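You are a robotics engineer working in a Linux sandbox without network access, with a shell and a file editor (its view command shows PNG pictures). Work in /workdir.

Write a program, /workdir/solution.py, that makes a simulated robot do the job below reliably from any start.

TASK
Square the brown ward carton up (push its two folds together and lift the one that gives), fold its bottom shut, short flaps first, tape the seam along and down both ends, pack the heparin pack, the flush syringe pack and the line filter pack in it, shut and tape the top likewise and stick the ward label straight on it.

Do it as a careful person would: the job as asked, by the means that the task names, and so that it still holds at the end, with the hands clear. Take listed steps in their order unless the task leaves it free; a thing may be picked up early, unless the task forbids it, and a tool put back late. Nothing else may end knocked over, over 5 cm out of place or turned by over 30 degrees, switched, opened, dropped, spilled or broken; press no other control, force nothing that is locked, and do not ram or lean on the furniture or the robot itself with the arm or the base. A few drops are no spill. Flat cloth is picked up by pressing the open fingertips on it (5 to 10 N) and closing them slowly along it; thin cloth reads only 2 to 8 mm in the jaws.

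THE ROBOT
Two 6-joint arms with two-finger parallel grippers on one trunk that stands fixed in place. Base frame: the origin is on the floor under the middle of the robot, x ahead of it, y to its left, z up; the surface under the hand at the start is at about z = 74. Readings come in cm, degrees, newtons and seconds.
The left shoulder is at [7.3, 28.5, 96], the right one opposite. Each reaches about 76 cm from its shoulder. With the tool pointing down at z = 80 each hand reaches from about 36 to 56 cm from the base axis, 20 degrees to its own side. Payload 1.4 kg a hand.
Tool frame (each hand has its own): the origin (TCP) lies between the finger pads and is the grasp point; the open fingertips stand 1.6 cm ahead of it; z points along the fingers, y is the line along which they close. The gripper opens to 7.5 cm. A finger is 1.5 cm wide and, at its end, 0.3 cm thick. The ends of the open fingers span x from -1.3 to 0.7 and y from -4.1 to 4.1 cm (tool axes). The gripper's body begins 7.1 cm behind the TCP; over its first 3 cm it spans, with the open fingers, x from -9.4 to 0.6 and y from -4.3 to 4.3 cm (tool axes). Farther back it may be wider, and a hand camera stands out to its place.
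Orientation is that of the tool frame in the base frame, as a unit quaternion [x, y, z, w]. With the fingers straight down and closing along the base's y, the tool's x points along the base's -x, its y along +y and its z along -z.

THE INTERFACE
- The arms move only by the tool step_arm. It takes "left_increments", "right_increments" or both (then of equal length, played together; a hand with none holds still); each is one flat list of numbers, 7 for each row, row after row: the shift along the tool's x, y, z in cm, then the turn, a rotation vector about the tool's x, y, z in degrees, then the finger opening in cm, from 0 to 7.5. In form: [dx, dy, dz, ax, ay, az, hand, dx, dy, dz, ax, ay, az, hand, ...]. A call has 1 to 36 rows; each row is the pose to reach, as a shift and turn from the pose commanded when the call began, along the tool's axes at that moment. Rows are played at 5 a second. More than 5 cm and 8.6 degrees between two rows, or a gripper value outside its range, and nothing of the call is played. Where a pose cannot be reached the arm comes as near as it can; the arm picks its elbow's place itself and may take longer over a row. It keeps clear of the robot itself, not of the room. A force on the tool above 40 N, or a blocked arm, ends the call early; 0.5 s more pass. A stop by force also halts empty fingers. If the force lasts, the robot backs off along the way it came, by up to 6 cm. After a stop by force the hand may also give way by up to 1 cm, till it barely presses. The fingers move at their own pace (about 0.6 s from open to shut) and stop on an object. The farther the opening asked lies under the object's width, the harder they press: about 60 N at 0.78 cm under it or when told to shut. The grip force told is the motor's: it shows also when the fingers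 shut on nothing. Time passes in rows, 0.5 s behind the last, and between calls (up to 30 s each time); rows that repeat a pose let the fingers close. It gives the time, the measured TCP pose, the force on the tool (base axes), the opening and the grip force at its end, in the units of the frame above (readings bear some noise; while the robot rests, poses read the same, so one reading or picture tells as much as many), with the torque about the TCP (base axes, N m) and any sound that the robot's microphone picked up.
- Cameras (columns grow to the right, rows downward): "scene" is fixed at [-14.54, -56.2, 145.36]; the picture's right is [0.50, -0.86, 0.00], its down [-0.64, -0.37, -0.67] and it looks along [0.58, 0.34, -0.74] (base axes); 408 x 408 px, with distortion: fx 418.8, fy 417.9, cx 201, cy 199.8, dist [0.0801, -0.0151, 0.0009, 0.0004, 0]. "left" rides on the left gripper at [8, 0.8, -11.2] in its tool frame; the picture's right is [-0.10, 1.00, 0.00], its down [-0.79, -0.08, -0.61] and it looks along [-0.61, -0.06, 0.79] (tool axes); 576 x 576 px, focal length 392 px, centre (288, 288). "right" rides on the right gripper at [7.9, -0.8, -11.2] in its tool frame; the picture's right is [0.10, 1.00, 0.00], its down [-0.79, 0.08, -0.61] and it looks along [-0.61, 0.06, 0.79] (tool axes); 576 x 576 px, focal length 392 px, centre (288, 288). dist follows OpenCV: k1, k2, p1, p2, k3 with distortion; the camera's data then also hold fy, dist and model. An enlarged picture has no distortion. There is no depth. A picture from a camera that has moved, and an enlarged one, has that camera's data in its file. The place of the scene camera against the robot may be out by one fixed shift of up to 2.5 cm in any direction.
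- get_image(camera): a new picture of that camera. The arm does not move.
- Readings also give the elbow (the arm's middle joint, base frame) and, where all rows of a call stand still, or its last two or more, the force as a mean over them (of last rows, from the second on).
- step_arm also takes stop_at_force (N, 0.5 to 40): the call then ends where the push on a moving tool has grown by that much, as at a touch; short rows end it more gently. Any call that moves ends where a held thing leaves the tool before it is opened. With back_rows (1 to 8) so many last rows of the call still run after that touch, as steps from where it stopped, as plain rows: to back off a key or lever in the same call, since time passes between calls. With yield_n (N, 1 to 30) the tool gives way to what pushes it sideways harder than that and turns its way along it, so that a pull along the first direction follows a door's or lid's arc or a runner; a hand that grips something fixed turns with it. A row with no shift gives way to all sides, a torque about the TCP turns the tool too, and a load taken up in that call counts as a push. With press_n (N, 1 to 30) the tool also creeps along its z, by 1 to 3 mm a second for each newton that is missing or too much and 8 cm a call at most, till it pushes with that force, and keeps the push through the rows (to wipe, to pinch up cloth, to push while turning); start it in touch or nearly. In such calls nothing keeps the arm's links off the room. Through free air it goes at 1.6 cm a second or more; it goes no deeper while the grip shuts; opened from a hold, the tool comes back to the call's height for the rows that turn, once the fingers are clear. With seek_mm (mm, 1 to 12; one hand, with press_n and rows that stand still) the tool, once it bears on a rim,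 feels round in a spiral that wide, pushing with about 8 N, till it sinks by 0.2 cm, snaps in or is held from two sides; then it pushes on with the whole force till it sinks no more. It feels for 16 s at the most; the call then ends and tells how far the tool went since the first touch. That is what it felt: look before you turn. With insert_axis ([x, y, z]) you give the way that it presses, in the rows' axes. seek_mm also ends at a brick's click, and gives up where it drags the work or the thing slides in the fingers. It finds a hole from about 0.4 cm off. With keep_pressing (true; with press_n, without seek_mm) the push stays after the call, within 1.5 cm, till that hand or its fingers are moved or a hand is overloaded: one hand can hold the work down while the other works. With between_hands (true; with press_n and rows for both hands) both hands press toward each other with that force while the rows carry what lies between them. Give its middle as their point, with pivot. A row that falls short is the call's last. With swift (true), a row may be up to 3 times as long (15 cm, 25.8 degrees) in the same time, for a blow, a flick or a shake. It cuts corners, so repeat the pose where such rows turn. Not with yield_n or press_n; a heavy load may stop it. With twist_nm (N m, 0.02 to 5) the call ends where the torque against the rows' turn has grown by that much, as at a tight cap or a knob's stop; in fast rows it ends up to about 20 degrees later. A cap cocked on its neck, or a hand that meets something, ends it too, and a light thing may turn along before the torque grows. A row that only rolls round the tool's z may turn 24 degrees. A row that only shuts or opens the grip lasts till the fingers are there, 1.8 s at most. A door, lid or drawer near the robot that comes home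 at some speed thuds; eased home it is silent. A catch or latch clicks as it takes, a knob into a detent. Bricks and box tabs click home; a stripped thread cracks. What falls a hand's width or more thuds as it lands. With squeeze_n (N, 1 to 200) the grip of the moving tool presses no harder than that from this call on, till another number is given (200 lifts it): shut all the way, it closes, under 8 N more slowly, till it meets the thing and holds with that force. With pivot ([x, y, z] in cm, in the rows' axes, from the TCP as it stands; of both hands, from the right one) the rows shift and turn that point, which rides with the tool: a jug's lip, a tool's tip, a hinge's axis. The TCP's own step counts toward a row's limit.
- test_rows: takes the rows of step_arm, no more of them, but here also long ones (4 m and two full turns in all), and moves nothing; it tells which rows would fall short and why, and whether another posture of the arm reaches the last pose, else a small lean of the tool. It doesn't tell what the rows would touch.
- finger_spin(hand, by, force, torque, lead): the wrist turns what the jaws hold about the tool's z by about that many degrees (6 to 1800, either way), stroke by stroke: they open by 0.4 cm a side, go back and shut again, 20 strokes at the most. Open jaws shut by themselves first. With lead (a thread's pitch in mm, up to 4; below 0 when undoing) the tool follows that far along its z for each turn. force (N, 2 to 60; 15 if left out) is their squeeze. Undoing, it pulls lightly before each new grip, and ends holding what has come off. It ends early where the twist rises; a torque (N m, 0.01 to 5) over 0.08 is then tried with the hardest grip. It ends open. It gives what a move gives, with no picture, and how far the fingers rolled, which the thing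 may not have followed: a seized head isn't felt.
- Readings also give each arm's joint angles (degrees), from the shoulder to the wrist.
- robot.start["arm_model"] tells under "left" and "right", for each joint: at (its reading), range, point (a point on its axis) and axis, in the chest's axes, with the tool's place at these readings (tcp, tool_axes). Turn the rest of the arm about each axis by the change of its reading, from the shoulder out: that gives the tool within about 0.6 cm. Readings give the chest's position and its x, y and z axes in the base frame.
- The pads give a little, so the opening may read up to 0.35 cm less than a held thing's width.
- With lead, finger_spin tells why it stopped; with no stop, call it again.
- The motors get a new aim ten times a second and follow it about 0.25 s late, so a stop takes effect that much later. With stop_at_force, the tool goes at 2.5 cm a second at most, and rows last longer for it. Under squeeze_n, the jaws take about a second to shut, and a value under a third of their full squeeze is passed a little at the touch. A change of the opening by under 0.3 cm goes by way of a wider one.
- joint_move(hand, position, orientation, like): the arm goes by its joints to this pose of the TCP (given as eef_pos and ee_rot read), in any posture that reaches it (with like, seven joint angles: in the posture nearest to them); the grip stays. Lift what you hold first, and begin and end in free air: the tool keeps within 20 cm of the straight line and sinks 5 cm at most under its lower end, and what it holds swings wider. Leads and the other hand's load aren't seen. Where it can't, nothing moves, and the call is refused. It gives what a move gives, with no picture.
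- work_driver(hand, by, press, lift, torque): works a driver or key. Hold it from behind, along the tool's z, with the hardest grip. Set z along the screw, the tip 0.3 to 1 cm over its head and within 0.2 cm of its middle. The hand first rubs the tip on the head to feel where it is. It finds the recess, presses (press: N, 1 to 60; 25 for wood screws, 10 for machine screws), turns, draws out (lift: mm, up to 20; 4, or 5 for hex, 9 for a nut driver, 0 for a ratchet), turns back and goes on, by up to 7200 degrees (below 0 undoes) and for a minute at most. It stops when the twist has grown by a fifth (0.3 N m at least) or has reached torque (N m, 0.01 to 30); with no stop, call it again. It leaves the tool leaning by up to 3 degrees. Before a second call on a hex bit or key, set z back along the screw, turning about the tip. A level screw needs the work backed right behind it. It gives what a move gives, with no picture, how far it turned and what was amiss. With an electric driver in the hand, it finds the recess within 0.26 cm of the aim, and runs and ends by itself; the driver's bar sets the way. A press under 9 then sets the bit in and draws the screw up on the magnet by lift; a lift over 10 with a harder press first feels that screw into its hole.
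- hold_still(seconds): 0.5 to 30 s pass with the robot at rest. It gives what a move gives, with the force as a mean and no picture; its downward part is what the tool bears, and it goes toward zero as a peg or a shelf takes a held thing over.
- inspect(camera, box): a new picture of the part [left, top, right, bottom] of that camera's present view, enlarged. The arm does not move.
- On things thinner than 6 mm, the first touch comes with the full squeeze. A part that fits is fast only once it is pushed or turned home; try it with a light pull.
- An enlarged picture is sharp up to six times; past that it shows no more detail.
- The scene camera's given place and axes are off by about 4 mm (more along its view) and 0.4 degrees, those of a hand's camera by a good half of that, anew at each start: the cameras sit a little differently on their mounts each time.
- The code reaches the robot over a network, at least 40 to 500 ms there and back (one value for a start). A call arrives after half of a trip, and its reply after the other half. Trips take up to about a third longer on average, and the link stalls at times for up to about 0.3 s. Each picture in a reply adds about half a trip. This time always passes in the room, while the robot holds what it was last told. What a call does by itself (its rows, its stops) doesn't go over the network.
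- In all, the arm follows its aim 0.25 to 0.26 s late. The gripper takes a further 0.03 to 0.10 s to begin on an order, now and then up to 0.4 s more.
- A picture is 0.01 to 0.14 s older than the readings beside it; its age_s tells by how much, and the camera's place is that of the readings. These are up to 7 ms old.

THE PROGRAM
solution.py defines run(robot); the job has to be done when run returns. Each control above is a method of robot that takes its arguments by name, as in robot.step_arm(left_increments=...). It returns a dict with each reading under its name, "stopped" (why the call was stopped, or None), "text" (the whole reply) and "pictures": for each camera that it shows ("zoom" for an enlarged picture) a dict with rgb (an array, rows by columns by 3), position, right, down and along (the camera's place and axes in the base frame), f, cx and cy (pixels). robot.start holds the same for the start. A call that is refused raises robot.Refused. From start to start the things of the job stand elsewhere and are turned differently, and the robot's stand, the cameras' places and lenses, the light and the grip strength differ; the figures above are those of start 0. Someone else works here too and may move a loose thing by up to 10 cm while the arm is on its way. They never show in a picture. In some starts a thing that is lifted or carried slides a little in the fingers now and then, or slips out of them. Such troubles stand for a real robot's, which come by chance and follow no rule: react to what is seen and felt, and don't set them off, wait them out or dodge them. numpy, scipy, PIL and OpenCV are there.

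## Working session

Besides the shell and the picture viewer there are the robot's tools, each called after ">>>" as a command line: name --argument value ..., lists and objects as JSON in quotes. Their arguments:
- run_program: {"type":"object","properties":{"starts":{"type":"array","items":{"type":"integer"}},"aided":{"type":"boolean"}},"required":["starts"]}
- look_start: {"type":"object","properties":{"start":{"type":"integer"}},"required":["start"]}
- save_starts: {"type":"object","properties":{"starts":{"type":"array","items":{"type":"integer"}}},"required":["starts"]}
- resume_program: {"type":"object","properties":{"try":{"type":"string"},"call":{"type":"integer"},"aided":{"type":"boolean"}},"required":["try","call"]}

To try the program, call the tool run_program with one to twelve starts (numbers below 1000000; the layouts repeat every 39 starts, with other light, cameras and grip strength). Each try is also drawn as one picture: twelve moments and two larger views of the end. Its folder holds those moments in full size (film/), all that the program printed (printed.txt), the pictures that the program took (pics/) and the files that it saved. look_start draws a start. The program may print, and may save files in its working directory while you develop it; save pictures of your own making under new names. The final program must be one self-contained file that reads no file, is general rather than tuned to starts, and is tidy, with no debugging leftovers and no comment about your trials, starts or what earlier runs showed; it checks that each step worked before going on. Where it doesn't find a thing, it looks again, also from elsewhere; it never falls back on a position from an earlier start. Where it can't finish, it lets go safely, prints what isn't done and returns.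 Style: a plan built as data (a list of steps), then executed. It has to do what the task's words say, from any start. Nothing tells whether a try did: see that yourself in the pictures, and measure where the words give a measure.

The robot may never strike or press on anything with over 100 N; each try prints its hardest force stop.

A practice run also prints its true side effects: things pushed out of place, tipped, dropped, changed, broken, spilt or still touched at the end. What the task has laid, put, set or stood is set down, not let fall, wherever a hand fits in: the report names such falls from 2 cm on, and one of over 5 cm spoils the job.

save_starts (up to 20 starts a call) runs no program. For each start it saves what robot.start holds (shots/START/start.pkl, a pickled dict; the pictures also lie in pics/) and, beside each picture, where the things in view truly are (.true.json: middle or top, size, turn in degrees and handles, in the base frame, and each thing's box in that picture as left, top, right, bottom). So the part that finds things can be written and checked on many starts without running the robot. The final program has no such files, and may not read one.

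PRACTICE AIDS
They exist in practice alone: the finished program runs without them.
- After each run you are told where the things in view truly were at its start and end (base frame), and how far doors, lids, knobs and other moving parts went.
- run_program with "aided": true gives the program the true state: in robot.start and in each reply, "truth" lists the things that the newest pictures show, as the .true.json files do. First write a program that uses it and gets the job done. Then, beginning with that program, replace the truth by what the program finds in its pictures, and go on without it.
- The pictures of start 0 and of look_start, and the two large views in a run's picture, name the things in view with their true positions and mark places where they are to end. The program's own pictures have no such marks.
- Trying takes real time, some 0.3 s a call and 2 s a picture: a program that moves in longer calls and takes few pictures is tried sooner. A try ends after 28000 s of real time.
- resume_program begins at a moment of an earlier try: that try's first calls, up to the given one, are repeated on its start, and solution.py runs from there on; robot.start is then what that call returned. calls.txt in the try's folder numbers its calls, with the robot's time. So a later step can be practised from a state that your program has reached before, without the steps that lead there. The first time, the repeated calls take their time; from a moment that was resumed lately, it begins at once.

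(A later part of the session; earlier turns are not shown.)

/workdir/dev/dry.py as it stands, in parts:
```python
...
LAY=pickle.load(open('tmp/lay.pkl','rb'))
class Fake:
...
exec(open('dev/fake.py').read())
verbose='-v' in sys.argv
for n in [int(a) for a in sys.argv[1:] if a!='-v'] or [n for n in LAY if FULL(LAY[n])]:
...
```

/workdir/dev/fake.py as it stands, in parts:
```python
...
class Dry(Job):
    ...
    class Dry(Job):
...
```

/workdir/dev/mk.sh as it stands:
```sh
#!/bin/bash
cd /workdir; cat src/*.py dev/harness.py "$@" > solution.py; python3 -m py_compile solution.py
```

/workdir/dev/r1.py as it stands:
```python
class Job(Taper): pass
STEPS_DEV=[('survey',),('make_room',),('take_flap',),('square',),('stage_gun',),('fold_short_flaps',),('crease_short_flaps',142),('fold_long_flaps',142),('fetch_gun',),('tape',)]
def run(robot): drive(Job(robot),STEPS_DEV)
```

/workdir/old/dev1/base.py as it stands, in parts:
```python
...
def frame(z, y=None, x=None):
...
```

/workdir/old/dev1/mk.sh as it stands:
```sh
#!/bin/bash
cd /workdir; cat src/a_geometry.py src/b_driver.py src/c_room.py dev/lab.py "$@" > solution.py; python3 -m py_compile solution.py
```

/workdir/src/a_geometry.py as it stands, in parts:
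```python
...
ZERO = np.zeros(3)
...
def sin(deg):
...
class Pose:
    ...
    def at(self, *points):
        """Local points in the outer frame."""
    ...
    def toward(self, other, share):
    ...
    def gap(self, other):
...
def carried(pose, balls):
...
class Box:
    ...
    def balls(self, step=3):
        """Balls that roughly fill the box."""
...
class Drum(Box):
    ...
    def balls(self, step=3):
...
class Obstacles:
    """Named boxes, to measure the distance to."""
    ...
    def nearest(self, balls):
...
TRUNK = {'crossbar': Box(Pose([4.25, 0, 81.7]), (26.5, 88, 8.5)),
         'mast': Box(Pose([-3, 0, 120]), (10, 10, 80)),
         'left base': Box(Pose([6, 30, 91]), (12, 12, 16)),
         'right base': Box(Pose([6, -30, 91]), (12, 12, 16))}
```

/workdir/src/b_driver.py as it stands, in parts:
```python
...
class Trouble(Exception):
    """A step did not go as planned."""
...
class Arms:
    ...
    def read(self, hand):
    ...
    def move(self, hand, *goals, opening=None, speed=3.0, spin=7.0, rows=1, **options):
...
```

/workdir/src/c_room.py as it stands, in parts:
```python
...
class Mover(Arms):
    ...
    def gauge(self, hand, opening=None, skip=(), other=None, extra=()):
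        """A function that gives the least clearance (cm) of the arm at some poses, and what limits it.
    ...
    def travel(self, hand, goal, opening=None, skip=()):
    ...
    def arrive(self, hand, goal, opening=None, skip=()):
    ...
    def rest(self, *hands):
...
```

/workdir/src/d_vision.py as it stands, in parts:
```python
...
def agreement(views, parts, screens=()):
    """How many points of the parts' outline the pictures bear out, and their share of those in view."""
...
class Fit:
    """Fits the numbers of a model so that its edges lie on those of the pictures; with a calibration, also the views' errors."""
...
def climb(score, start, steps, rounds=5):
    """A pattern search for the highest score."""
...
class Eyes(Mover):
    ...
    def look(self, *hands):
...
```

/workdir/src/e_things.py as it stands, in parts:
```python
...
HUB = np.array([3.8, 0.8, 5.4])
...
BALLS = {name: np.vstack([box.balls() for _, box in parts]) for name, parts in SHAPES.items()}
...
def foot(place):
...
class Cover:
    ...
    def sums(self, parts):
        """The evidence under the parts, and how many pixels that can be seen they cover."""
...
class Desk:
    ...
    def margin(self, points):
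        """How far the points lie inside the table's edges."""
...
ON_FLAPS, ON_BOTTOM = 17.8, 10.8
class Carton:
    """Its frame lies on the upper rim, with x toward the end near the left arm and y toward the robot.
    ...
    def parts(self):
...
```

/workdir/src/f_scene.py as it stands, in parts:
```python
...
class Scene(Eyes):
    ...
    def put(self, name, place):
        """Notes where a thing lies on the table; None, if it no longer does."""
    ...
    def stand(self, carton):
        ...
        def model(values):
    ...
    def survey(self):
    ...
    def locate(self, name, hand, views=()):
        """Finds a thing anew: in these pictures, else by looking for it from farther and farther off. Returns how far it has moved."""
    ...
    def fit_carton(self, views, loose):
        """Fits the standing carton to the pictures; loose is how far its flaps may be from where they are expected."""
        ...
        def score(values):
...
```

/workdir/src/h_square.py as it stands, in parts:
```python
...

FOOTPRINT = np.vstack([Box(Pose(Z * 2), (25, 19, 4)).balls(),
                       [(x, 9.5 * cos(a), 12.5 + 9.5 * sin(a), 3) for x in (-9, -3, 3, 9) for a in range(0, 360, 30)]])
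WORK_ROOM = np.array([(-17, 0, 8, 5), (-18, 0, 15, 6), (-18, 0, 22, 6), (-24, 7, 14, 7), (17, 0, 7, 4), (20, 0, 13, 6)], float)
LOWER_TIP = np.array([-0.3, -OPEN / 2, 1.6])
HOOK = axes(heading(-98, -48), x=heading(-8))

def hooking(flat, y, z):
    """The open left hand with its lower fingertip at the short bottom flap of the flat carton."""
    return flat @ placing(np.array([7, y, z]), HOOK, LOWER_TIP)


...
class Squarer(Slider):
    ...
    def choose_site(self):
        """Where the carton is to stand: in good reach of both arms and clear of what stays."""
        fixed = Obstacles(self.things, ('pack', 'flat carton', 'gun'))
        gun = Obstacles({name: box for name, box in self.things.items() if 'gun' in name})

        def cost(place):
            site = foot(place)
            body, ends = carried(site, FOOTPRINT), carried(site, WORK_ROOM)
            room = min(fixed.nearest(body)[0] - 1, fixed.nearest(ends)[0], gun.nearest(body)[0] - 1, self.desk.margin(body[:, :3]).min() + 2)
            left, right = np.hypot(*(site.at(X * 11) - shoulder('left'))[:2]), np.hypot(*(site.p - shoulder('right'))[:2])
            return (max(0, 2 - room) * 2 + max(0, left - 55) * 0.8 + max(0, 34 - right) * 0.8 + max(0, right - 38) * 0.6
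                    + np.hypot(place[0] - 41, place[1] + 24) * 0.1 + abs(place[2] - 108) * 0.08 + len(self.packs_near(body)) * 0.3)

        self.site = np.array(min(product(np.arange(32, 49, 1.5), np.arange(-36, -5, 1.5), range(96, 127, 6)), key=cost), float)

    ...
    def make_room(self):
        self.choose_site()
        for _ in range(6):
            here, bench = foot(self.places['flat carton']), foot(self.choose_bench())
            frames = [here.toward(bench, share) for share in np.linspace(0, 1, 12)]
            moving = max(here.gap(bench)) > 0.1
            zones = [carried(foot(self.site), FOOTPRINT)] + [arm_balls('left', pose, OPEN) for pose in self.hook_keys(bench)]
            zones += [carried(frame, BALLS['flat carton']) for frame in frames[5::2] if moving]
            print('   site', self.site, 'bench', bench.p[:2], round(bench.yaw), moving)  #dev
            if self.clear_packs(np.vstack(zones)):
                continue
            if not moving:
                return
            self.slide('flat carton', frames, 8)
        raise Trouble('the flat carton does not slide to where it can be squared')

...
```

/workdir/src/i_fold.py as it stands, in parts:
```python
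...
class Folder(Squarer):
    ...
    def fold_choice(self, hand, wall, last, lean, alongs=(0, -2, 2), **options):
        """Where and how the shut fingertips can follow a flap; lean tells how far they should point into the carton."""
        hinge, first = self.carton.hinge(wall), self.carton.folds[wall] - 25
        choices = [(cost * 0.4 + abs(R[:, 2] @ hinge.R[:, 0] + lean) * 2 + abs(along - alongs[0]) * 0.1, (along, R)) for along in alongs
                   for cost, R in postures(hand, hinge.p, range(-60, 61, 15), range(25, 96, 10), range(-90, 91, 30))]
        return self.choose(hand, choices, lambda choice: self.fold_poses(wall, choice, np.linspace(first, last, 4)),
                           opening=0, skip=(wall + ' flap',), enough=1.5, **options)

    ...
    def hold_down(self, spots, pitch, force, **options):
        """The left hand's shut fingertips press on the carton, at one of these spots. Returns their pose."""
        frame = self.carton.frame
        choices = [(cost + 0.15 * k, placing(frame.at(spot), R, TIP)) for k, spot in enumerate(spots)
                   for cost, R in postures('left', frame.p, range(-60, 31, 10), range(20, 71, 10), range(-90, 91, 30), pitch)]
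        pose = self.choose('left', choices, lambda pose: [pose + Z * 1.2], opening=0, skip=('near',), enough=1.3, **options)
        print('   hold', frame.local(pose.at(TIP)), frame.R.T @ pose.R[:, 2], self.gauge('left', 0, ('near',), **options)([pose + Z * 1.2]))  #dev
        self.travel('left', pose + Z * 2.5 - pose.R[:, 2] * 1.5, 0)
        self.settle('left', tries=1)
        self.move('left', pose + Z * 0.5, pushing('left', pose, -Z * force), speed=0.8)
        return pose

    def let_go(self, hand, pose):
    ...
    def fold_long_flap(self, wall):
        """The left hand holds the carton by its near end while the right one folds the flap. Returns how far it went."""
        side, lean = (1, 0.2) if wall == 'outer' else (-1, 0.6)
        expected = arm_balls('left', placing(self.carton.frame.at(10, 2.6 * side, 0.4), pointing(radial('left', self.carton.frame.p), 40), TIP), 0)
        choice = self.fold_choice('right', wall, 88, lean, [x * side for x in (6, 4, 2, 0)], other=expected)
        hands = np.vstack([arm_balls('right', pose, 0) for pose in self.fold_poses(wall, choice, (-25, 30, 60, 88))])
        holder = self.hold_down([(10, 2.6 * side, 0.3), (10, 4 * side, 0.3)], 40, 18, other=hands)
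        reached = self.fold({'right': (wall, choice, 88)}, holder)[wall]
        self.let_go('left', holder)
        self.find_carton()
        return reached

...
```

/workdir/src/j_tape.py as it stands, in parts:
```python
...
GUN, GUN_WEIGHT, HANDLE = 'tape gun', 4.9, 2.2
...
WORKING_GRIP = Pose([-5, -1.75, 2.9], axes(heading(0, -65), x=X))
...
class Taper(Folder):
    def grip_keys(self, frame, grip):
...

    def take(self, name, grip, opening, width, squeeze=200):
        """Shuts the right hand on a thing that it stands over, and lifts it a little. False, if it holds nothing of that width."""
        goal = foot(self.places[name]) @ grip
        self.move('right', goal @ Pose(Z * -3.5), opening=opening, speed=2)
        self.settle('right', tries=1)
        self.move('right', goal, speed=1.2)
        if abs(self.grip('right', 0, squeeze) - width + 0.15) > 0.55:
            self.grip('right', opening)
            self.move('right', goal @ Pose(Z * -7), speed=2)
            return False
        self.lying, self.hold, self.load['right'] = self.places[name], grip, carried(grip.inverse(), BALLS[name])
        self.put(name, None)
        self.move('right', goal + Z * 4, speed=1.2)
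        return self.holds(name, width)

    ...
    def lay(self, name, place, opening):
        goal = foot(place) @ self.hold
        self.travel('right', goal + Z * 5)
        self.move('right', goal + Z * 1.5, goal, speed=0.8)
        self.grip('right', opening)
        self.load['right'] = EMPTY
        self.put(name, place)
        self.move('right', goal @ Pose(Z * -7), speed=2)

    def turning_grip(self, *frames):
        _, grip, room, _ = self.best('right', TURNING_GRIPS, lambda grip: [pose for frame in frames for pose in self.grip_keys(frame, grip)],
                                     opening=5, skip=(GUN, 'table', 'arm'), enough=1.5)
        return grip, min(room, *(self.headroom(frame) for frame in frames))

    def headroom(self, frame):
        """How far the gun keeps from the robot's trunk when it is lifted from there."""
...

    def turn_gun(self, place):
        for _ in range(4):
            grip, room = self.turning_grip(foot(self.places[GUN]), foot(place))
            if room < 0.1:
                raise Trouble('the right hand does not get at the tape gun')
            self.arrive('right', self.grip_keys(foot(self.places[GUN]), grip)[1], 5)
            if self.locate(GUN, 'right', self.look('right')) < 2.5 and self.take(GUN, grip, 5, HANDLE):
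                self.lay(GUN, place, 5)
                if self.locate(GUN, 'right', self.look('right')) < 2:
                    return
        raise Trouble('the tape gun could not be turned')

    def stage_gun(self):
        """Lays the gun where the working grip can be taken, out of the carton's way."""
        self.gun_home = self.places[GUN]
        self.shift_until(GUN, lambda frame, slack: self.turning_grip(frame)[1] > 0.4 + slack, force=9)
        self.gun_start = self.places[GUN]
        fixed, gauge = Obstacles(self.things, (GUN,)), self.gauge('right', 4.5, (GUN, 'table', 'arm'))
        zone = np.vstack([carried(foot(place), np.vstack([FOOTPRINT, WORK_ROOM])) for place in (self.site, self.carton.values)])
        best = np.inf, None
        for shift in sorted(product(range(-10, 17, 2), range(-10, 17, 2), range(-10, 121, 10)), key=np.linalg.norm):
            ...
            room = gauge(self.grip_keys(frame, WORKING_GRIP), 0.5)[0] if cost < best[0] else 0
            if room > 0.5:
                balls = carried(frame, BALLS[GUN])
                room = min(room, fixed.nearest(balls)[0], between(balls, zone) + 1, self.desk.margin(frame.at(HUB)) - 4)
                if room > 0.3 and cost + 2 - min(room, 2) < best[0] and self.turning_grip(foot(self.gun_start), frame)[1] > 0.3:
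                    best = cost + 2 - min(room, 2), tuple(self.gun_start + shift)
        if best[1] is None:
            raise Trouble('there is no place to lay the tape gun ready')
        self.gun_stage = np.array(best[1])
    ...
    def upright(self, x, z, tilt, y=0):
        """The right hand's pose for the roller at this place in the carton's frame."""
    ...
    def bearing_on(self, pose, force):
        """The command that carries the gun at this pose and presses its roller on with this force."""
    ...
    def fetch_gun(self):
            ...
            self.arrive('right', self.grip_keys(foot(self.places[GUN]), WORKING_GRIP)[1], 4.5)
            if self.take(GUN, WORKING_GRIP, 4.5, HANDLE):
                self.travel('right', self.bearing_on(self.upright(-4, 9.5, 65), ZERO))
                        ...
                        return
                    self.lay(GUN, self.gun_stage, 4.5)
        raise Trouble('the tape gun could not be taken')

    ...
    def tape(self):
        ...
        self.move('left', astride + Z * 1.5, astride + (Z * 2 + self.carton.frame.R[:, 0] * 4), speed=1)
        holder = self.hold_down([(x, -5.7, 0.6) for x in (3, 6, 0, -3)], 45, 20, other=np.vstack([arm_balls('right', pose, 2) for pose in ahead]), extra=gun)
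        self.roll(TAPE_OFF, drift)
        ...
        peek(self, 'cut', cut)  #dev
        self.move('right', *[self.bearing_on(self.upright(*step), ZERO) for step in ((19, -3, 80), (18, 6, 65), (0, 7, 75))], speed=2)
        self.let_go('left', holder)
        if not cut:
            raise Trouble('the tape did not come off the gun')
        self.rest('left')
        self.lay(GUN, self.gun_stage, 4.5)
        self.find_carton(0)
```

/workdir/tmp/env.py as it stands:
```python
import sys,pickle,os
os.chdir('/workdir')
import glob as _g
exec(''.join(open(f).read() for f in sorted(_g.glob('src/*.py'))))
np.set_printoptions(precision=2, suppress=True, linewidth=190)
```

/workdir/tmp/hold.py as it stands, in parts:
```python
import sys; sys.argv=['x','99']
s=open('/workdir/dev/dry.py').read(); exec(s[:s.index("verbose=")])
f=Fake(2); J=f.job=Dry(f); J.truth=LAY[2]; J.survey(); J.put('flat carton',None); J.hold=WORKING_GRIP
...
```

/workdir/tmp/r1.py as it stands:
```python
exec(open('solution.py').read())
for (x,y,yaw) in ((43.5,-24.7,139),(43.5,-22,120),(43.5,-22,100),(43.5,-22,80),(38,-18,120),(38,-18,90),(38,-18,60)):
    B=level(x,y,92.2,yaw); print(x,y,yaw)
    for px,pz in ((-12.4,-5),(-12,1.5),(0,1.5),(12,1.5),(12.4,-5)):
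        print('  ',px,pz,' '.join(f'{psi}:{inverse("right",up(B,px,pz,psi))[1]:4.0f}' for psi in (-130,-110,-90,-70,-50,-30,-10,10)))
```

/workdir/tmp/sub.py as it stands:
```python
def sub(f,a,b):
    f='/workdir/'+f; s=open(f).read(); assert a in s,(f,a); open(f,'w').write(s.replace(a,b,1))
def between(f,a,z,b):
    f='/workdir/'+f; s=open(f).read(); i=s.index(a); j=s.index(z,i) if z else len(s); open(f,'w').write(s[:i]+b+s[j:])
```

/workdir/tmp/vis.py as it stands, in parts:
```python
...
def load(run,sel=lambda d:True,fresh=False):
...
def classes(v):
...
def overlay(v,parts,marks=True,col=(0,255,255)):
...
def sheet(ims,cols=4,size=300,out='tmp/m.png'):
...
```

```bash
cd /workdir && python3 - <<'E'
exec(open('/workdir/tmp/sub.py').read())
sub('src/j_tape.py',"skip=(GUN, 'table', 'arm'), enough=1.5)","skip=(GUN, 'table', 'arm'))")
sub('src/j_tape.py',"> 0.4 + slack, force=9","> 0.4 + 0.8 * slack, force=9")
sub('src/j_tape.py',"np.vstack([carried(foot(place), np.vstack([FOOTPRINT, WORK_ROOM])) for place in (self.site, self.carton.values)])","np.vstack([*claim(self.site), carried(foot(self.carton.values), WORK_ROOM)])")
sub('src/h_square.py',"LOWER_TIP =","TURN_OVER_YAW = -16\nLOWER_TIP =")
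sub('src/h_square.py',"def hooking(",'''def claim(site):
    """Balls that fill what the carton needs at a site, also to be turned over, and what the hands need at its ends."""
    frames = foot(site), foot(site + Z * TURN_OVER_YAW)
    return np.vstack([carried(frames[0], BODY), carried(frames[1], FOOTPRINT)]), np.vstack([carried(frame, WORK_ROOM) for frame in frames])


def hooking(''')
sub('src/h_square.py',"FOOTPRINT = np.vstack([Box(Pose(Z * 2), (25, 19, 4)).balls(),\n                       [","BODY = Box(Pose(Z * 2), (25, 19, 4)).balls()\nFOOTPRINT = np.vstack([BODY, [")
sub('src/h_square.py',"""            site = foot(place)
            body, ends = carried(site, FOOTPRINT), carried(site, WORK_ROOM)
""","""            site, (body, ends) = foot(place + Z * TURN_OVER_YAW), claim(place)
""")
sub('src/h_square.py',"abs(place[2] - 108) * 0.08","abs(place[2] - 124) * 0.15")
sub('src/h_square.py',"range(96, 127, 6)","(120, 124, 128)")
sub('src/h_square.py',"zones = [carried(foot(self.site), FOOTPRINT)]","zones = [claim(self.site)[0]]")
E
dev/mk.sh dev/r1.py; (timeout 570 python3 dev/dry.py 2 4 11 13 30 33 8 | cut -c1-300 &  timeout 400 python3 dev/dry.py -v -r 27 | grep -E 'gun in|carton \[|TROU|^27' | cut -c1-200; wait)
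```

```text
   carton [ 41.  -25.4 124.3  -0.3 -14.5   0.6   1.6   0.8] 228 0.96 None
   carton [ 41.  -25.4 124.5  -0.4  76.1   1.2  61.3   1.2] 228 0.96 None
   carton [ 41.  -25.3 125.   -0.8  88.9   1.9  92.3   1.3] 206 0.84 None
   carton [ 41.  -25.2 125.1  -1.   88.2   2.4  92.2  51. ] 220 0.88 None
   carton [ 41.  -25.1 125.3  -1.2  81.5  55.6  91.7  51.3] 231 0.89 None
   gun in hand [0. 0. 0. 0. 0. 0.] [ 0.04 -0.   -0.13 -0.02 -0.05 -0.02] [0.38 0.37 0.38 1.3  0.97 1.41] 56 0.8 [0.02 0.01 0.15] None
   carton [ 41.  -25.  125.5  -1.3  90.   90.   90.   90. ] 217 0.87 None
27 [ 41.  -25.5 124. ] 154 51s 0  fold:1495 r reach -0.2|tape:1744 r arm -1.2
2 [ 39.5 -21.  124. ] 134 22s 2  fold:1495 r reach -0.2|roll:23 r arm -0.4|tape:1744 r arm -2.1
4 [ 36.5 -12.  124. ] 141 28s 3  roll:23 r arm -0.7|roll:23 r arm -0.7, r mast -0.2|roll:23 r mast -0.4|roll:23 r mast -0.1|roll:23 r arm -0.1|roll:23 r arm -0.6|tape:1744 r arm -2.1
11 [ 39.5 -21.  124. ] 134 21s 2  fold:1495 r reach -0.3|roll:23 r arm -0.3|tape:1744 r arm -2.1
13 [ 35. -12. 124.] 46 13s 3 TROUBLE 46 stage_gun there is no way to slide the tape gun ['stage_gun:1633', 'shift_until:1238'] 
30 [ 36.5 -13.5 124. ] 134 22s 2  roll:23 r arm -0.6|roll:23 r arm -0.3, r mast -0.2|roll:23 r mast -0.5|roll:23 r mast -0.1|roll:23 r arm -0.0|roll:23 r arm -0.5|tape:1744 r arm -2.0
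33 [ 36.5 -15.  124. ] 134 16s 2  fold:1495 r reach -0.2|roll:23 r arm -0.5|roll:23 r mast -0.2|roll:23 r mast -0.4|roll:23 r mast -0.1|roll:23 r arm -0.4|tape:1744 r arm -2.0
8 [ 38.  -16.5 124. ] 139 22s 3  roll:23 r arm -0.5|roll:23 r arm -0.6|roll:23 r arm -0.2|roll:23 r arm -0.0|tape:1744 r arm -2.1
```

```bash
cd /workdir && python3 - <<'E'
exec(open('/workdir/tmp/sub.py').read())
between('src/h_square.py',"WORK_ROOM =","TURN_OVER_YAW","""WORK_ROOM = np.array([(-16, 0, 8, 4), (-18, 0, 15, 6), (-18, 0, 22, 6), (17, 0, 7, 4), (20, 0, 13, 6)], float)
TURN_ROOM = np.array([(-17, 0, 11, 5), (-24, 7, 14, 7), (20, 0, 13, 6)], float)
""")
sub('src/h_square.py',"np.vstack([carried(frame, WORK_ROOM) for frame in frames])","np.vstack([carried(frames[0], WORK_ROOM), carried(frames[1], TURN_ROOM)])")
sub('src/i_fold.py',"skip=('near',), enough=1.3, **options)","enough=1.5, **options)")
sub('src/i_fold.py',"self.gauge('left', 0, ('near',), **options)","self.gauge('left', 0, **options)")
sub('src/i_fold.py',"40, 18, other=hands)","40, 18, skip=('near',), other=hands)")
sub('src/j_tape.py',"45, 20, other=","45, 20, skip=('flap',),\n                                other=")
between('src/j_tape.py',"        self.move('right', *[self.bearing_on(self.upright(*step)","        self.lay(GUN, self.gun_stage, 4.5)\n        self.find","""        if not cut:
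            raise Trouble('the tape did not come off the gun')
        self.move('right', self.bearing_on(self.upright(19, -5, 88), ZERO), speed=1)
        self.let_go('left', holder)
        self.move('right', *[self.bearing_on(self.upright(*step), ZERO) for step in ((18, 4, 85, 3), (4, 7, 80, 5))], speed=2)
        self.rest('left')
""")
E
cat > tmp/g13.py <<'E'
import sys; sys.argv=['x','99']
s=open('/workdir/dev/dry.py').read(); exec(s[:s.index("verbose=")])
f=Fake(13); J=f.job=Dry(f); J.truth=LAY[13]; J.survey(); J.choose_site(); print(J.site); J.put('flat carton',None); J.stand(Carton([*J.site,0,0,0,0,0],ON_FLAPS))
g=J.places[GUN]; O=Obstacles(J.things,(GUN,))
for d in ((0,0),(6,-6),(10,-10),(13,-13),(16,-16),(10,-16),(16,-8),(14,0)):
    F=foot(g+[*d,0]); print(d,round(J.turning_grip(F)[1],1),round(J.headroom(F),1),O.nearest(carried(F,BALLS[GUN])),J.desk.margin(F.p))
E
dev/mk.sh dev/r1.py; (timeout 570 python3 dev/dry.py 2 4 30 | cut -c1-300 &  python3 tmp/g13.py; wait)
```

```text
[ 36.5 -15.  124. ]
(0, 0) -4.9 -4.9 (np.float64(5.800000000000007), 'other work') 34.132580126687884
(6, -6) -4.9 -4.9 (np.float64(1.3318459547277415), 'leaflet') 29.382138499073548
(10, -10) -1.9 -1.9 (np.float64(-2.551828721015724), 'leaflet') 23.725284249581165
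(13, -13) 1.6 1.6 (np.float64(-3.529689036943285), 'leaflet') 19.482643562461888
(16, -16) 0.7 5.8 (np.float64(-3.455644747304323), 'leaflet') 15.240002875342611
(10, -16) 0.7 3.4 (np.float64(0.7123054754496607), 'leaflet') 19.482643562461888
(16, -8) 2.8 4.1 (np.float64(-5.7431416002765), 'leaflet') 20.89685712483498
(14, 0) 2.1 2.1 (np.float64(-3.907851729687093), 'leaflet') 27.967924936700456
2 [ 41. -24. 124.] 135 18s 2  tape:1748 r arm -1.6
4 [ 38.  -16.5 124. ] 136 19s 2  
30 [ 39.5 -18.  124. ] 135 19s 2  tape:1748 r arm -0.1
```

```bash
cd /workdir && python3 - <<'E'
exec(open('/workdir/tmp/sub.py').read())
between('src/j_tape.py',"        return grip, min(room,","    def turn_gun","        return grip, room\n\n")
sub('src/j_tape.py',"def take(self, name, grip, opening, width, squeeze=200):","def take(self, name, grip, opening, width, lift, squeeze=200):")
sub('src/j_tape.py',"goal + Z * 4, speed=1.2)","goal + Z * lift, speed=1.2)")
sub('src/j_tape.py',"""        self.travel('right', goal + Z * 5)
        self.move('right', goal + Z * 1.5, goal, speed=0.8)
""","""        if max(self.command['right'].gap(goal)) > 2:
            self.travel('right', goal + Z * 5)
        self.move('right', goal + Z, goal, speed=0.8)
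""")
sub('src/j_tape.py',"""self.take(GUN, grip, 5, HANDLE):
""","""self.take(GUN, grip, 5, HANDLE, 0.7):
                self.move('right', *[foot(self.lying).toward(foot(place), share) @ grip + Z * 0.7 for share in (0.25, 0.5, 0.75, 1)], speed=1.5, spin=4)
""")
sub('src/j_tape.py',"4.5, HANDLE):","4.5, HANDLE, 4):")
between('src/j_tape.py',"            if room > 0.5:\n","        if best[1] is None:","""            if room > 0.5:
                balls, halfway = carried(frame, BALLS[GUN]), carried(foot(self.gun_start + np.divide(shift, 2)), BALLS[GUN])
                room = min(room, fixed.nearest(np.vstack([balls, halfway]))[0], between(balls, zone) + 1, self.desk.margin(frame.at(HUB)) - 4,
                           Obstacles(TRUNK).nearest(balls + [0, 0, 4, 0])[0])
                if room > 0.3 and cost + 2 - min(room, 2) < best[0] and self.turning_grip(foot(self.gun_start), frame)[1] > 0.3:
                    best = cost + 2 - min(room, 2), tuple(self.gun_start + shift)
""")
sub('src/j_tape.py',"((18, 4, 85, 3), (4, 7, 80, 5))","((18, 4, 88, 4), (8, 7, 88, 7))")
sub('tmp/g13.py',"round(J.headroom(F),1),","")
E
dev/mk.sh dev/r1.py; (SHOW="stage " timeout 570 python3 dev/dry.py 13 2 11 | cut -c1-300 &  python3 tmp/g13.py; wait)
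```

```text
[ 36.5 -15.  124. ]
(0, 0) -2.9 (np.float64(5.800000000000007), 'other work') 34.132580126687884
(6, -6) 1.6 (np.float64(1.3318459547277415), 'leaflet') 29.382138499073548
(10, -10) 2.4 (np.float64(-2.551828721015724), 'leaflet') 23.725284249581165
(13, -13) 1.9 (np.float64(-3.529689036943285), 'leaflet') 19.482643562461888
(16, -16) 0.7 (np.float64(-3.455644747304323), 'leaflet') 15.240002875342611
(10, -16) 0.7 (np.float64(0.7123054754496607), 'leaflet') 19.482643562461888
(16, -8) 2.8 (np.float64(-5.7431416002765), 'leaflet') 20.89685712483498
(14, 0) 3.5 (np.float64(-3.907851729687093), 'leaflet') 27.967924936700456
13 [ 36.5 -15.  124. ] 52 9s 3 TROUBLE 52 stage_gun there is no place to lay the tape gun ready ['stage_gun:1647'] 
2 [ 41. -24. 124.] 128 12s 1 stage [ 10. -52. -35.] [ 10. -52. -35.] [ 18. -56. -25.] 0.5 tape:1747 r arm -1.6
11 [ 41. -24. 124.] 134 12s 2 stage [ 12. -50. -50.] [ 12. -51. -50.] [ 20. -53. -10.] 0.6 take:1589 r crossbar -1.7|turn_gun:1623 r crossbar -1.7|tape:1747 r arm -1.6
```

```bash
cd /workdir && python3 - <<'E'
exec(open('/workdir/tmp/sub.py').read())
sub('src/j_tape.py',"np.vstack([*claim(self.site), carried(foot(self.carton.values), WORK_ROOM)])","np.vstack([claim(self.site)[0], carried(foot(self.site + Z * TURN_OVER_YAW), TURN_ROOM)])")
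E
cat >> tmp/g13.py <<'E'
g=g+[6,-6,0]; J.put(GUN,g); gauge=J.gauge('right', 4.5, (GUN, 'table', 'arm')); zone=np.vstack([claim(J.site)[0], carried(foot(J.site + Z * TURN_OVER_YAW), TURN_ROOM)]); out=[]
for shift in product(range(-14,17,2),range(-14,17,2),range(-10,141,10)):
    F=foot(g+shift); b=carried(F,BALLS[GUN]); r=[O.nearest(b)[0],between(b,zone)+1,Obstacles(TRUNK).nearest(b+[0,0,4,0])[0],O.nearest(carried(foot(g+np.divide(shift,2)),BALLS[GUN]))[0]]
    if min(r[:3])>-1.5: r+=[gauge(J.grip_keys(F,WORKING_GRIP))[0]]; out.append((min(r[:3]+r[4:]),g+shift,np.round(r,1),F))
for o in sorted(out,key=lambda o:-o[0])[:8]: print(o[1].round(),o[2],round(J.turning_grip(foot(g),o[3])[1],1))
E
sed -i '/^for d in/,+1d' tmp/g13.py; dev/mk.sh dev/r1.py; python3 tmp/g13.py
```

```text
[ 36.5 -15.  124. ]
[ 32. -41.  47.] [ 2.8  2.4  9.4 -4.6  2.9] 1.6
[ 32. -43.  57.] [ 3.6  2.4 11.  -4.6  2. ] 1.6
[ 32. -41.  57.] [ 3.9  2.  11.  -4.   2.7] 1.6
[ 30. -41.  47.] [ 4.2  2.3  7.9 -3.9  1.9] 1.6
[ 30. -39.  47.] [ 2.8  1.8  6.6 -3.3  2.9] 1.6
[ 30. -41.  67.] [ 2.1  1.8  8.3 -2.6  2.5] 1.6
[ 32. -39.  37.] [ 1.9  1.8  5.5 -4.4  2.1] 1.6
[ 32. -39.  47.] [ 2.3  1.8  8.  -3.9  4.1] 1.6
```

```bash
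cd /workdir && python3 - <<'E'
exec(open('/workdir/tmp/sub.py').read())
between('src/j_tape.py',"    def turn_gun(","    def stage_gun",'''    def turning_way(self, place):
        """The grip and the frames by which the gun is best swung round to this place, and the room that they leave."""
        fixed, start, best = Obstacles(self.things, (GUN,)), foot(self.places[GUN]), (-99, None, None)
        for detour in sorted(product(range(-6, 7, 3), range(-6, 10, 3), [0]), key=np.linalg.norm):
            frames = [start.toward(foot(place), share) + np.multiply(detour, sin(180 * share) ** 0.5) for share in np.arange(0, 1, 0.125)] + [foot(place)]
            room = min(fixed.nearest(carried(frame, BALLS[GUN]))[0] for frame in frames) + 1
            if room > best[0] and best[0] < 1.5:
                grip, hand_room = self.turning_grip(*frames[::2])
                best = max(best, (min(room, hand_room), grip, frames), key=lambda way: way[0])
        return best

    def turn_gun(self, place):
        for _ in range(4):
            room, grip, frames = self.turning_way(place)
            if room < -0.5:
                raise Trouble('there is no room to turn the tape gun')
            self.arrive('right', self.grip_keys(frames[0], grip)[1], 5)
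            if self.locate(GUN, 'right', self.look('right')) < 2.5 and self.take(GUN, grip, 5, HANDLE, 0.7):
                self.move('right', *[frame @ grip + Z * 0.7 for frame in frames[1:]], speed=1.5, spin=4)
                self.lay(GUN, place, 5)
                if self.locate(GUN, 'right', self.look('right')) < 2:
                    return
        raise Trouble('the tape gun could not be turned')

''')
between('src/j_tape.py',"        best = np.inf, None\n","        if any(self.gun_stage","""        places = []
        for shift in product(range(-10, 17, 2), range(-10, 17, 2), range(-10, 121, 10)):
            frame = foot(self.gun_start + shift)
            room = gauge(self.grip_keys(frame, WORKING_GRIP), 0.5)[0]
            if room > 0.5:
                balls = carried(frame, BALLS[GUN])
                room = min(room, fixed.nearest(balls)[0], between(balls, zone) + 1, self.desk.margin(frame.at(HUB)) - 4,
                           Obstacles(TRUNK).nearest(balls + [0, 0, 4, 0])[0], 2)
                places += [(np.hypot(*shift[:2]) * 0.05 + abs(shift[2]) * 0.005 - room, shift)] * int(room > 0.3)
        self.gun_stage = next((self.gun_start + shift for _, shift in sorted(places)[:40]
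                               if not any(shift) or self.turning_way(self.gun_start + shift)[0] > 0), None)
        if self.gun_stage is None:
            raise Trouble('there is no place to lay the tape gun ready')
        print('   stage', self.gun_home.round(), self.gun_start.round(), self.gun_stage.round())  #dev
""")
E
dev/mk.sh dev/r1.py; (SHOW="stage " timeout 570 python3 dev/dry.py 13 | cut -c1-300 & SHOW="stage " timeout 570 python3 dev/dry.py 8 4 | cut -c1-300;  wait)
```

```text
13 [ 36.5 -15.  124. ] 52 31s 3 TROUBLE 52 stage_gun there is no place to lay the tape gun ready ['stage_gun:1659'] 
8 [ 39.5 -19.5 124. ] 139 17s 3 stage [  6. -49. -35.] [  6. -50. -35.] [ 18. -56. -25.] take:1589 r crossbar -1.7|turn_gun:1634 r crossbar -1.2|tape:1758 r arm -0.4
4 [ 38.  -16.5 124. ] 136 16s 2 stage [ 13. -50. -58.] [ 13. -53. -58.] [ 17. -51.  -8.] take:1589 r crossbar -1.7|turn_gun:1634 r crossbar -1.7
```

>>> run_program --starts '[22,17]' --aided true

```text
start 22: the program ran to its end; ended at 201 s after 100 calls; force stops 0; side effects: none; picture: runs/056_start22/film.png
truly, at the start (base frame, cm): brown ward carton middle [51.3, -27.7, 74.2], turned -133.0 degrees; heparin pack middle [60.4, -4.8, 76.1], turned -135.0 degrees; brown ward carton inside top [47.9, -24.5, 81.8], turned -133.0 degrees; flush syringe pack middle [67.6, -9.9, 75.8], turned -116.0 degrees; line filter pack middle [73.7, -28.7, 76.0], turned 63.0 degrees; ward label middle [79.2, -13.8, 81.5], turned -128.0 degrees; brown ward carton back bottom flap middle [34.4, -32.4, 75.1], turned to 0.0 degrees (shut 90.0, open 0.0); brown ward carton back wall middle [41.1, -38.7, 75.1], turned to 178.0 degrees (shut 90.0, open 0.0); brown ward carton front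 bottom flap middle [44.6, -21.5, 74.2], turned to 0.0 degrees (shut 90.0, open 0.0); brown ward carton left bottom flap middle [47.3, -19.2, 74.8], turned to 0.0 degrees (shut 90.0, open 0.0); red tape gun middle [26.2, -54.9, 76.9], turned -41.0 degrees; brown ward carton back top flap middle [47.7, -44.9, 75.1], turned to 0.0 degrees (shut 90.0, open 0.0); brown ward carton left wall middle [53.7, -25.2, 74.8], turned to 2.0 degrees (shut 90.0, open 0.0); brown ward carton front top flap middle [58.0, -34.0, 74.2], turned to 0.0 degrees (shut 90.0, open 0.0); brown ward carton left top flap middle [60.1, -31.1, 74.8], turned to 0.0 degrees (shut 90.0, open 0.0)
truly, at the end (base frame, cm): brown ward carton middle [39.5, -29.2, 83.8], turned -18.0 degrees; heparin pack middle [60.4, -4.8, 76.1], turned -135.0 degrees; flush syringe pack middle [67.6, -9.9, 75.8], turned -116.0 degrees; line filter pack middle [73.7, -28.7, 76.0], turned 63.0 degrees; ward label middle [79.2, -13.8, 81.5], turned -128.0 degrees; brown ward carton front top flap middle [36.7, -37.9, 83.2], turned to 1.3 degrees (shut 90.0, open 0.0); brown ward carton left wall middle [34.9, -27.4, 79.1], turned to 35.3 degrees (shut 90.0, open 0.0); brown ward carton front bottom flap middle [42.3, -20.6, 84.3], turned to 0.3 degrees (shut 90.0, open 0.0); brown ward carton left top flap middle [32.1, -35.7, 78.6], turned to -0.5 degrees (shut 90.0, open 0.0); brown ward carton left bottom flap middle [37.0, -19.0, 78.8], turned to -14.6 degrees (shut 90.0, open 0.0); red tape gun middle [32.2, -48.3, 76.9], turned 8.0 degrees; brown ward carton back wall middle [51.3, -32.5, 74.7], turned to 144.7 degrees (shut 90.0, open 0.0); brown ward carton right wall middle [56.0, -34.3, 79.4], turned to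 35.3 degrees (shut 90.0, open 0.0); brown ward carton back top flap middle [48.5, -41.2, 74.3], turned to 1.5 degrees (shut 90.0, open 0.0); brown ward carton right top flap middle [53.3, -42.6, 78.9], turned to 0.5 degrees (shut 90.0, open 0.0)
truly, parts that move: brown ward carton back bottom flap turns from 90 (shut) to 0 (open) degrees: 0 at the start, -1.5 to 0 on the way, -1.5 at the end; brown ward carton back wall turns from 90 (shut) to 0 (open) degrees: 178 at the start, 45 to 178 on the way, 144.7 at the end; brown ward carton front bottom flap turns from 90 (shut) to 0 (open) degrees: 0 at the start, 0 to 0.3 on the way, 0.3 at the end; brown ward carton left bottom flap turns from 90 (shut) to 0 (open) degrees: 0 at the start, -45.9 to 0 on the way, -14.6 at the end; brown ward carton back top flap turns from 90 (shut) to 0 (open) degrees: 0 at the start, -0.7 to 1.5 on the way, 1.5 at the end; brown ward carton left wall turns from 90 (shut) to 0 (open) degrees: 2 at the start, 2 to 135 on the way, 35.3 at the end; brown ward carton front top flap turns from 90 (shut) to 0 (open) degrees: 0 at the start, 0 to 1.8 on the way, 1.3 at the end; brown ward carton left top flap turns from 90 (shut) to 0 (open) degrees: 0 at the start, -0.5 to 0.3 on the way, -0.5 at the end
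== 0 survey #16 36s fla[-0.5 -0.6 -0.4] tap[-0.6 -0.6  0.4] war[-0.1 -1.   0.5] hep[ 0.1 -0.6 -1.1] flu[ 0.1 -0.6 -0.8] lin[-0.4 -0.8 -0.1]
   site [ 44.  -25.5 124. ] bench [ 45.68 -33.84] 47 False
== 1 make_room #16 1s 
   pin [ 7.  -5.   0.9]
   floor 0.35
#35 edge 1.35 [ 7.05 12.59  1.16] [51.3, -27.7, 74.2] -133.0 0 lw=2 rw=2
#37 nudged [ 7.2  11.07  5.67] l[53.7, -25.2, 74.8] r[38.6, -41.3, 74.4] b[41.1, -38.7, 75.1] [51.3, -27.7, 74.2] -133.0 0 lbf=-37 lw=2 rw=2
#44 pinched 0.32 l[53.7, -25.2, 74.8] r[38.6, -41.2, 74.4] b[41.1, -38.6, 75.1] [51.3, -27.7, 74.2] -133.0 0 lbf=-46 lw=2 rw=2
== 2 take_flap #45 47s 
#49 aloft [ 54.65  -9.71 102.35] [ 42.76 -23.89 102.35] l[53.3, -8.8, 101.1] r[37.6, -24.1, 98.7] b[40.4, -22.0, 100.3] [50.6, -10.9, 99.6] -135.0 20 btf=-1 lbf=-18 lw=7 rtf=1 rw=7
#53 rolled 90 l[48.0, -13.1, 94.3] r[32.3, -29.1, 94.0] b[40.9, -22.1, 101.8] [39.5, -20.2, 86.6] -134.0 9 btf=-1 lbf=-9 lw=89 rtf=1 rw=89
#55 rolled 147 l[45.2, -16.8, 94.1] r[34.8, -36.4, 95.6] b[44.3, -22.6, 99.7] [35.6, -30.6, 90.0] -118.0 21 btf=-1 lbf=-23 lw=135 rtf=1 rw=135
#57 rolled 75 l[50.0, -11.2, 95.5] r[39.1, -25.8, 82.5] b[44.0, -20.7, 96.3] [45.1, -16.3, 81.7] -127.0 37 btf=-1 lbf=-22 lw=111 rtf=1 rw=111
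#61 hanging [ 37.85 -16.38  86.6 ] [ 50.15 -34.62  86.6 ] l[36.1, -10.7, 93.2] r[49.8, -28.2, 90.4] b[49.2, -15.0, 92.3] [36.7, -23.9, 91.3] -52.0 86 btf=-1 lbf=-32 lw=88 rw=88
#63 down l[38.9, -15.0, 87.2] b[52.5, -19.0, 87.6] [40.0, -28.0, 86.9] -49.0 87 btf=-1 ftf=2 lbf=-26 lw=85
   carton [ 46.1 -23.5 131.4  -6.6   5.1   0.3  -0.    0.3] 221 0.93 ('miss', array([-0.6, -0.4,  0.2]), 'lbf=-23 lw=84 rw=84')
== 3 square #69 60s 
   stage [ 26. -55. -41.] [ 26. -55. -41.] [ 32. -49.   9.]
== 4 stage_gun #82 20s 
#87 bent {'near': 147, 'far': 111} l[34.9, -27.4, 79.1] r[56.0, -34.3, 79.4] b[51.3, -32.5, 74.7] [39.5, -29.2, 83.8] -18.0 177 bbf=-2 btf=2 ftf=1 lbf=-15 lw=35 rbf=1 rw=35
   carton [ 37.7 -26.5 181.6  -6.9  90.    1.5  64.5  10.2] 16 0.07 ('miss', array([-7.7,  4.4, 19.7]), 'lbf=-15 lw=35 rw=35')
   carton [ 40.6 -25.  127.2 -10.9  89.4   5.1  64.7  53.6] 58 0.11 
   carton [ 40.9 -25.2 127.9  -9.6  89.6  10.   65.1  56.3] 49 0.09 ('miss', array([ -4.5,   5.7, -34. ]), 'lbf=-15 lw=35 rw=35')
TROUBLE 100 fold_short_flaps the carton is not standing where it was ['fold_short_flaps:1507', 'find_carton:1145']

start 17: the program ran to its end; ended at 80 s after 28 calls; force stops 0; side effects: none; picture: runs/056_start17/film.png
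truly, at the start (base frame, cm): brown ward carton middle [34.1, -1.3, 74.2], turned -68.0 degrees; heparin pack middle [37.8, 22.0, 76.1], turned 161.0 degrees; brown ward carton inside top [29.7, -3.1, 81.8], turned -68.0 degrees; flush syringe pack middle [27.5, 35.1, 75.8], turned -78.0 degrees; line filter pack middle [54.4, 13.0, 76.0], turned 29.0 degrees; ward label middle [54.5, 33.3, 81.5], turned -71.0 degrees; brown ward carton left bottom flap middle [24.6, -1.3, 74.8], turned to 0.0 degrees (shut 90.0, open 0.0); brown ward carton front bottom flap middle [25.6, -4.7, 74.2], turned to 0.0 degrees (shut 90.0, open 0.0); brown ward carton left wall middle [32.8, 1.9, 74.8], turned to 2.0 degrees (shut 90.0, open 0.0); brown ward carton back bottom flap middle [31.1, -18.6, 75.1], turned to 0.0 degrees (shut 90.0, open 0.0); brown ward carton left top flap middle [40.9, 5.2, 74.8], turned to 0.0 degrees (shut 90.0, open 0.0); brown ward carton front top flap middle [42.5, 2.1, 74.2], turned to 0.0 degrees (shut 90.0, open 0.0); brown ward carton back wall middle [39.6, -15.3, 75.1], turned to 178.0 degrees (shut 90.0, open 0.0); brown ward carton back top flap middle [48.1, -11.9, 75.1], turned to 0.0 degrees (shut 90.0, open 0.0); label feeder middle [57.0, 34.1, 77.7], turned -71.0 degrees; red tape gun middle [40.3, -38.9, 76.9], turned -11.0 degrees
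truly, at the end (base frame, cm): heparin pack middle [37.8, 22.0, 76.1], turned 161.0 degrees; flush syringe pack middle [27.5, 35.1, 75.8], turned -78.0 degrees; line filter pack middle [54.4, 13.0, 76.0], turned 29.0 degrees; ward label middle [54.5, 33.3, 81.5], turned -71.0 degrees; red tape gun middle [40.3, -38.9, 76.9], turned -11.0 degrees; brown ward carton left top flap middle [40.9, 5.2, 74.8], turned to 0.0 degrees (shut 90.0, open 0.0); brown ward carton left wall middle [32.8, 1.9, 74.8], turned to 2.0 degrees (shut 90.0, open 0.0); brown ward carton front top flap middle [42.5, 2.1, 74.2], turned to 0.0 degrees (shut 90.0, open 0.0); brown ward carton back wall middle [39.6, -15.3, 75.1], turned to 178.0 degrees (shut 90.0, open 0.0); brown ward carton back top flap middle [48.1, -11.9, 75.1], turned to 0.0 degrees (shut 90.0, open 0.0); brown ward carton back bottom flap middle [31.1, -18.6, 75.1], turned to 0.0 degrees (shut 90.0, open 0.0); carton leaflet middle [72.2, -14.1, 87.3], turned -95.0 degrees; blue band vial middle [43.3, -58.0, 77.5], turned -120.0 degrees; green band vial middle [51.1, -58.0, 77.5], turned -80.0 degrees; yellow band vial middle [35.5, -58.0, 77.5], turned -60.0 degrees
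truly, parts that move: brown ward carton left bottom flap turns from 90 (shut) to 0 (open) degrees: 0 at the start, 0 to 0 on the way, 0 at the end; brown ward carton front bottom flap turns from 90 (shut) to 0 (open) degrees: 0 at the start, 0 to 0 on the way, 0 at the end; brown ward carton left wall turns from 90 (shut) to 0 (open) degrees: 2 at the start, 2 to 2 on the way, 2 at the end; brown ward carton back bottom flap turns from 90 (shut) to 0 (open) degrees: 0 at the start, 0 to 0 on the way, 0 at the end; brown ward carton left top flap turns from 90 (shut) to 0 (open) degrees: 0 at the start, 0 to 0 on the way, 0 at the end; brown ward carton front top flap turns from 90 (shut) to 0 (open) degrees: 0 at the start, 0 to 0 on the way, 0 at the end; brown ward carton back wall turns from 90 (shut) to 0 (open) degrees: 178 at the start, 178 to 178 on the way, 178 at the end; brown ward carton back top flap turns from 90 (shut) to 0 (open) degrees: 0 at the start, 0 to 0 on the way, 0 at the end
TROUBLE 28 survey could not find: flush syringe pack, line filter pack ['survey:1069']
```

```bash
cd /workdir && cat > tmp/cv2.py <<'E'
exec(open('/workdir/tmp/vis.py').read())
# usage: run step [k0 k1] : overlays of the fit on the two last views of that step
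V=load(sys.argv[1],lambda d:d['step']==sys.argv[2]); V=V[int(sys.argv[3]):int(sys.argv[4]) or None] if len(sys.argv)>3 else V[-2:]
class Off(Scene):
    def __init__(s,v): s.places,s.desk,s.things,s.calibration=v.rec['job'][0],None,{},v.cal; s.carton=Carton(*v.rec['job'][1])
    def take_stock(s,h): pass
def carton_miss(v): return {''.join(w[0] for w in k.split()):round(t['now']) for k,t in V[-1].T.items() if 'now' in t and abs(t['now'])>3}
J=Off(V[-1]); print(J.carton.values); print(J.fit_carton(V,15))
ims=[overlay(v,J.carton.parts()) for v in V]+[classes(v) for v in V]
sheet([i[:400,88:488] if 0 else i for i in ims],4,330)
E
python3 tmp/cv2.py runs/056_start22 square
```

```text
Traceback (most recent call last):
  File "/workdir/tmp/cv2.py", line 1, in <module>
    exec(open('/workdir/tmp/vis.py').read())
    ~~~~^^^^^^^^^^^^^^^^^^^^^^^^^^^^^^^^^^^^
  File "<string>", line 1, in <module>
  File "<string>", line 4, in <module>
  File "<string>", line 5, in <module>
  File "/workdir/tmp/cv2.py", line 1, in <module>
    exec(open('/workdir/tmp/vis.py').read())
    ~~~~^^^^^^^^^^^^^^^^^^^^^^^^^^^^^^^^^^^^
  File "<string>", line 1, in <module>
  File "<string>", line 4, in <module>
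  File "<string>", line 439, in <module>
  File "<string>", line 429, in post
  File "<string>", line 421, in pointing
  File "<string>", line 48, in turn
AttributeError: module 'cv2' has no attribute 'Rodrigues' (consider renaming '/workdir/tmp/cv2.py' if it has the same name as a library you intended to import)
```

View /workdir/tmp/m.png

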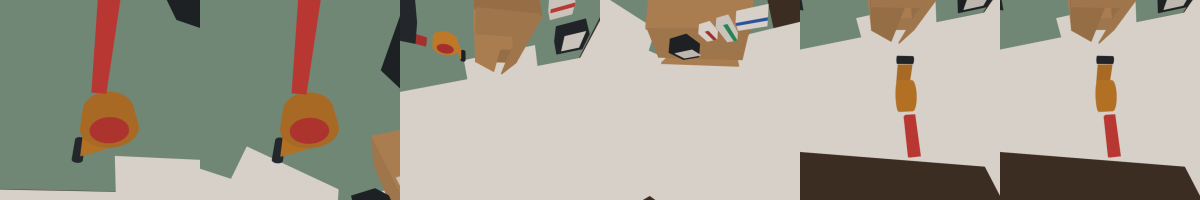

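```bash
cd /workdir && mv tmp/cv2.py tmp/box.py && rm -rf tmp/__pycache__ && python3 tmp/box.py runs/056_start22 square
```

```text
[ 44.  -25.5 124.    0.  -15.    0.    0.    0. ]
   carton [ 46.1 -23.6 131.3  -6.6   5.1   0.5  -0.2   0.3] 220 0.93 {'bw': 96, 'lbf': -23, 'lw': 84, 'rw': 84}
True
```

View /workdir/tmp/m.png

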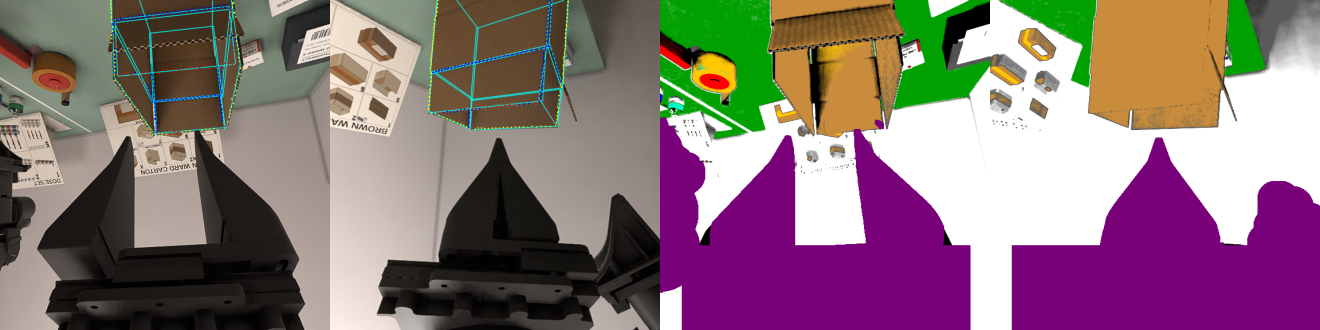

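```bash
cd /workdir && python3 - <<'E'
exec(open('/workdir/tmp/sub.py').read())
between('src/f_scene.py',"        def score(values):\n            return cover.sums(Carton","        print('   carton'","""        def model(values):
            return Carton(values, height).parts()

        def covered(values):
            return cover.sums(model(values))[0] - 40 * (((values - guess) / spread) ** 2).sum()

        def outlined(values):
            count, share = agreement(views, model(values), screens)
            return 2 * count - count / max(share, 0.01) - np.abs((values - guess) / spread).sum() * 2

        starts = guess + np.outer((0, -15, 15), np.eye(8)[2])
        _, values = max((climb(covered, start, (3, 3, 10, 0, 0, 0, 0, 0), 2) for start in starts), key=lambda pair: pair[0])
        values = Fit(views, model, guess, spread, self.calibration, screens=screens, start=climb(covered, values, spread / 3, 2)[1]).values
        for k in range(4, 8) if loose else ():
            values = max([values] + [values + np.eye(8)[k] * (fold - values[k]) for fold in range(-42, 97, 3)], key=outlined)
        fit = Fit(views, model, guess, spread, self.calibration, (5, 4, 3), screens, values)
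""")
E
time python3 tmp/box.py runs/056_start22 square; python3 tmp/mont.py tmp/m.png 4 300 $(ls runs/056_start22/pics/*scene* | tail -2) $(ls runs/056_start17/pics/*left* | tail -6)
```

```text
[ 44.  -25.5 124.    0.  -15.    0.    0.    0. ]
   carton [ 46.  -23.5 131.2  -6.4   4.7   0.8  -0.1   0.4] 222 0.94 {'bw': 96, 'lbf': -23, 'lw': 84, 'rw': 84}
True
real	0m6.295s
user	0m6.325s
sys	0m0.167s
Traceback (most recent call last):
  File "/workdir/tmp/mont.py", line 14, in <module>
    mont(sys.argv[4:],sys.argv[1],int(sys.argv[2]),int(sys.argv[3]))
    ~~~~^^^^^^^^^^^^^^^^^^^^^^^^^^^^^^^^^^^^^^^^^^^^^^^^^^^^^^^^^^^^
  File "/workdir/tmp/mont.py", line 4, in mont
    ims=[Image.open(f).convert('RGB') for f in files]
         ~~~~~~~~~~^^^
PIL.UnidentifiedImageError: cannot identify image file 'runs/056_start22/pics/107_scene.json'
```

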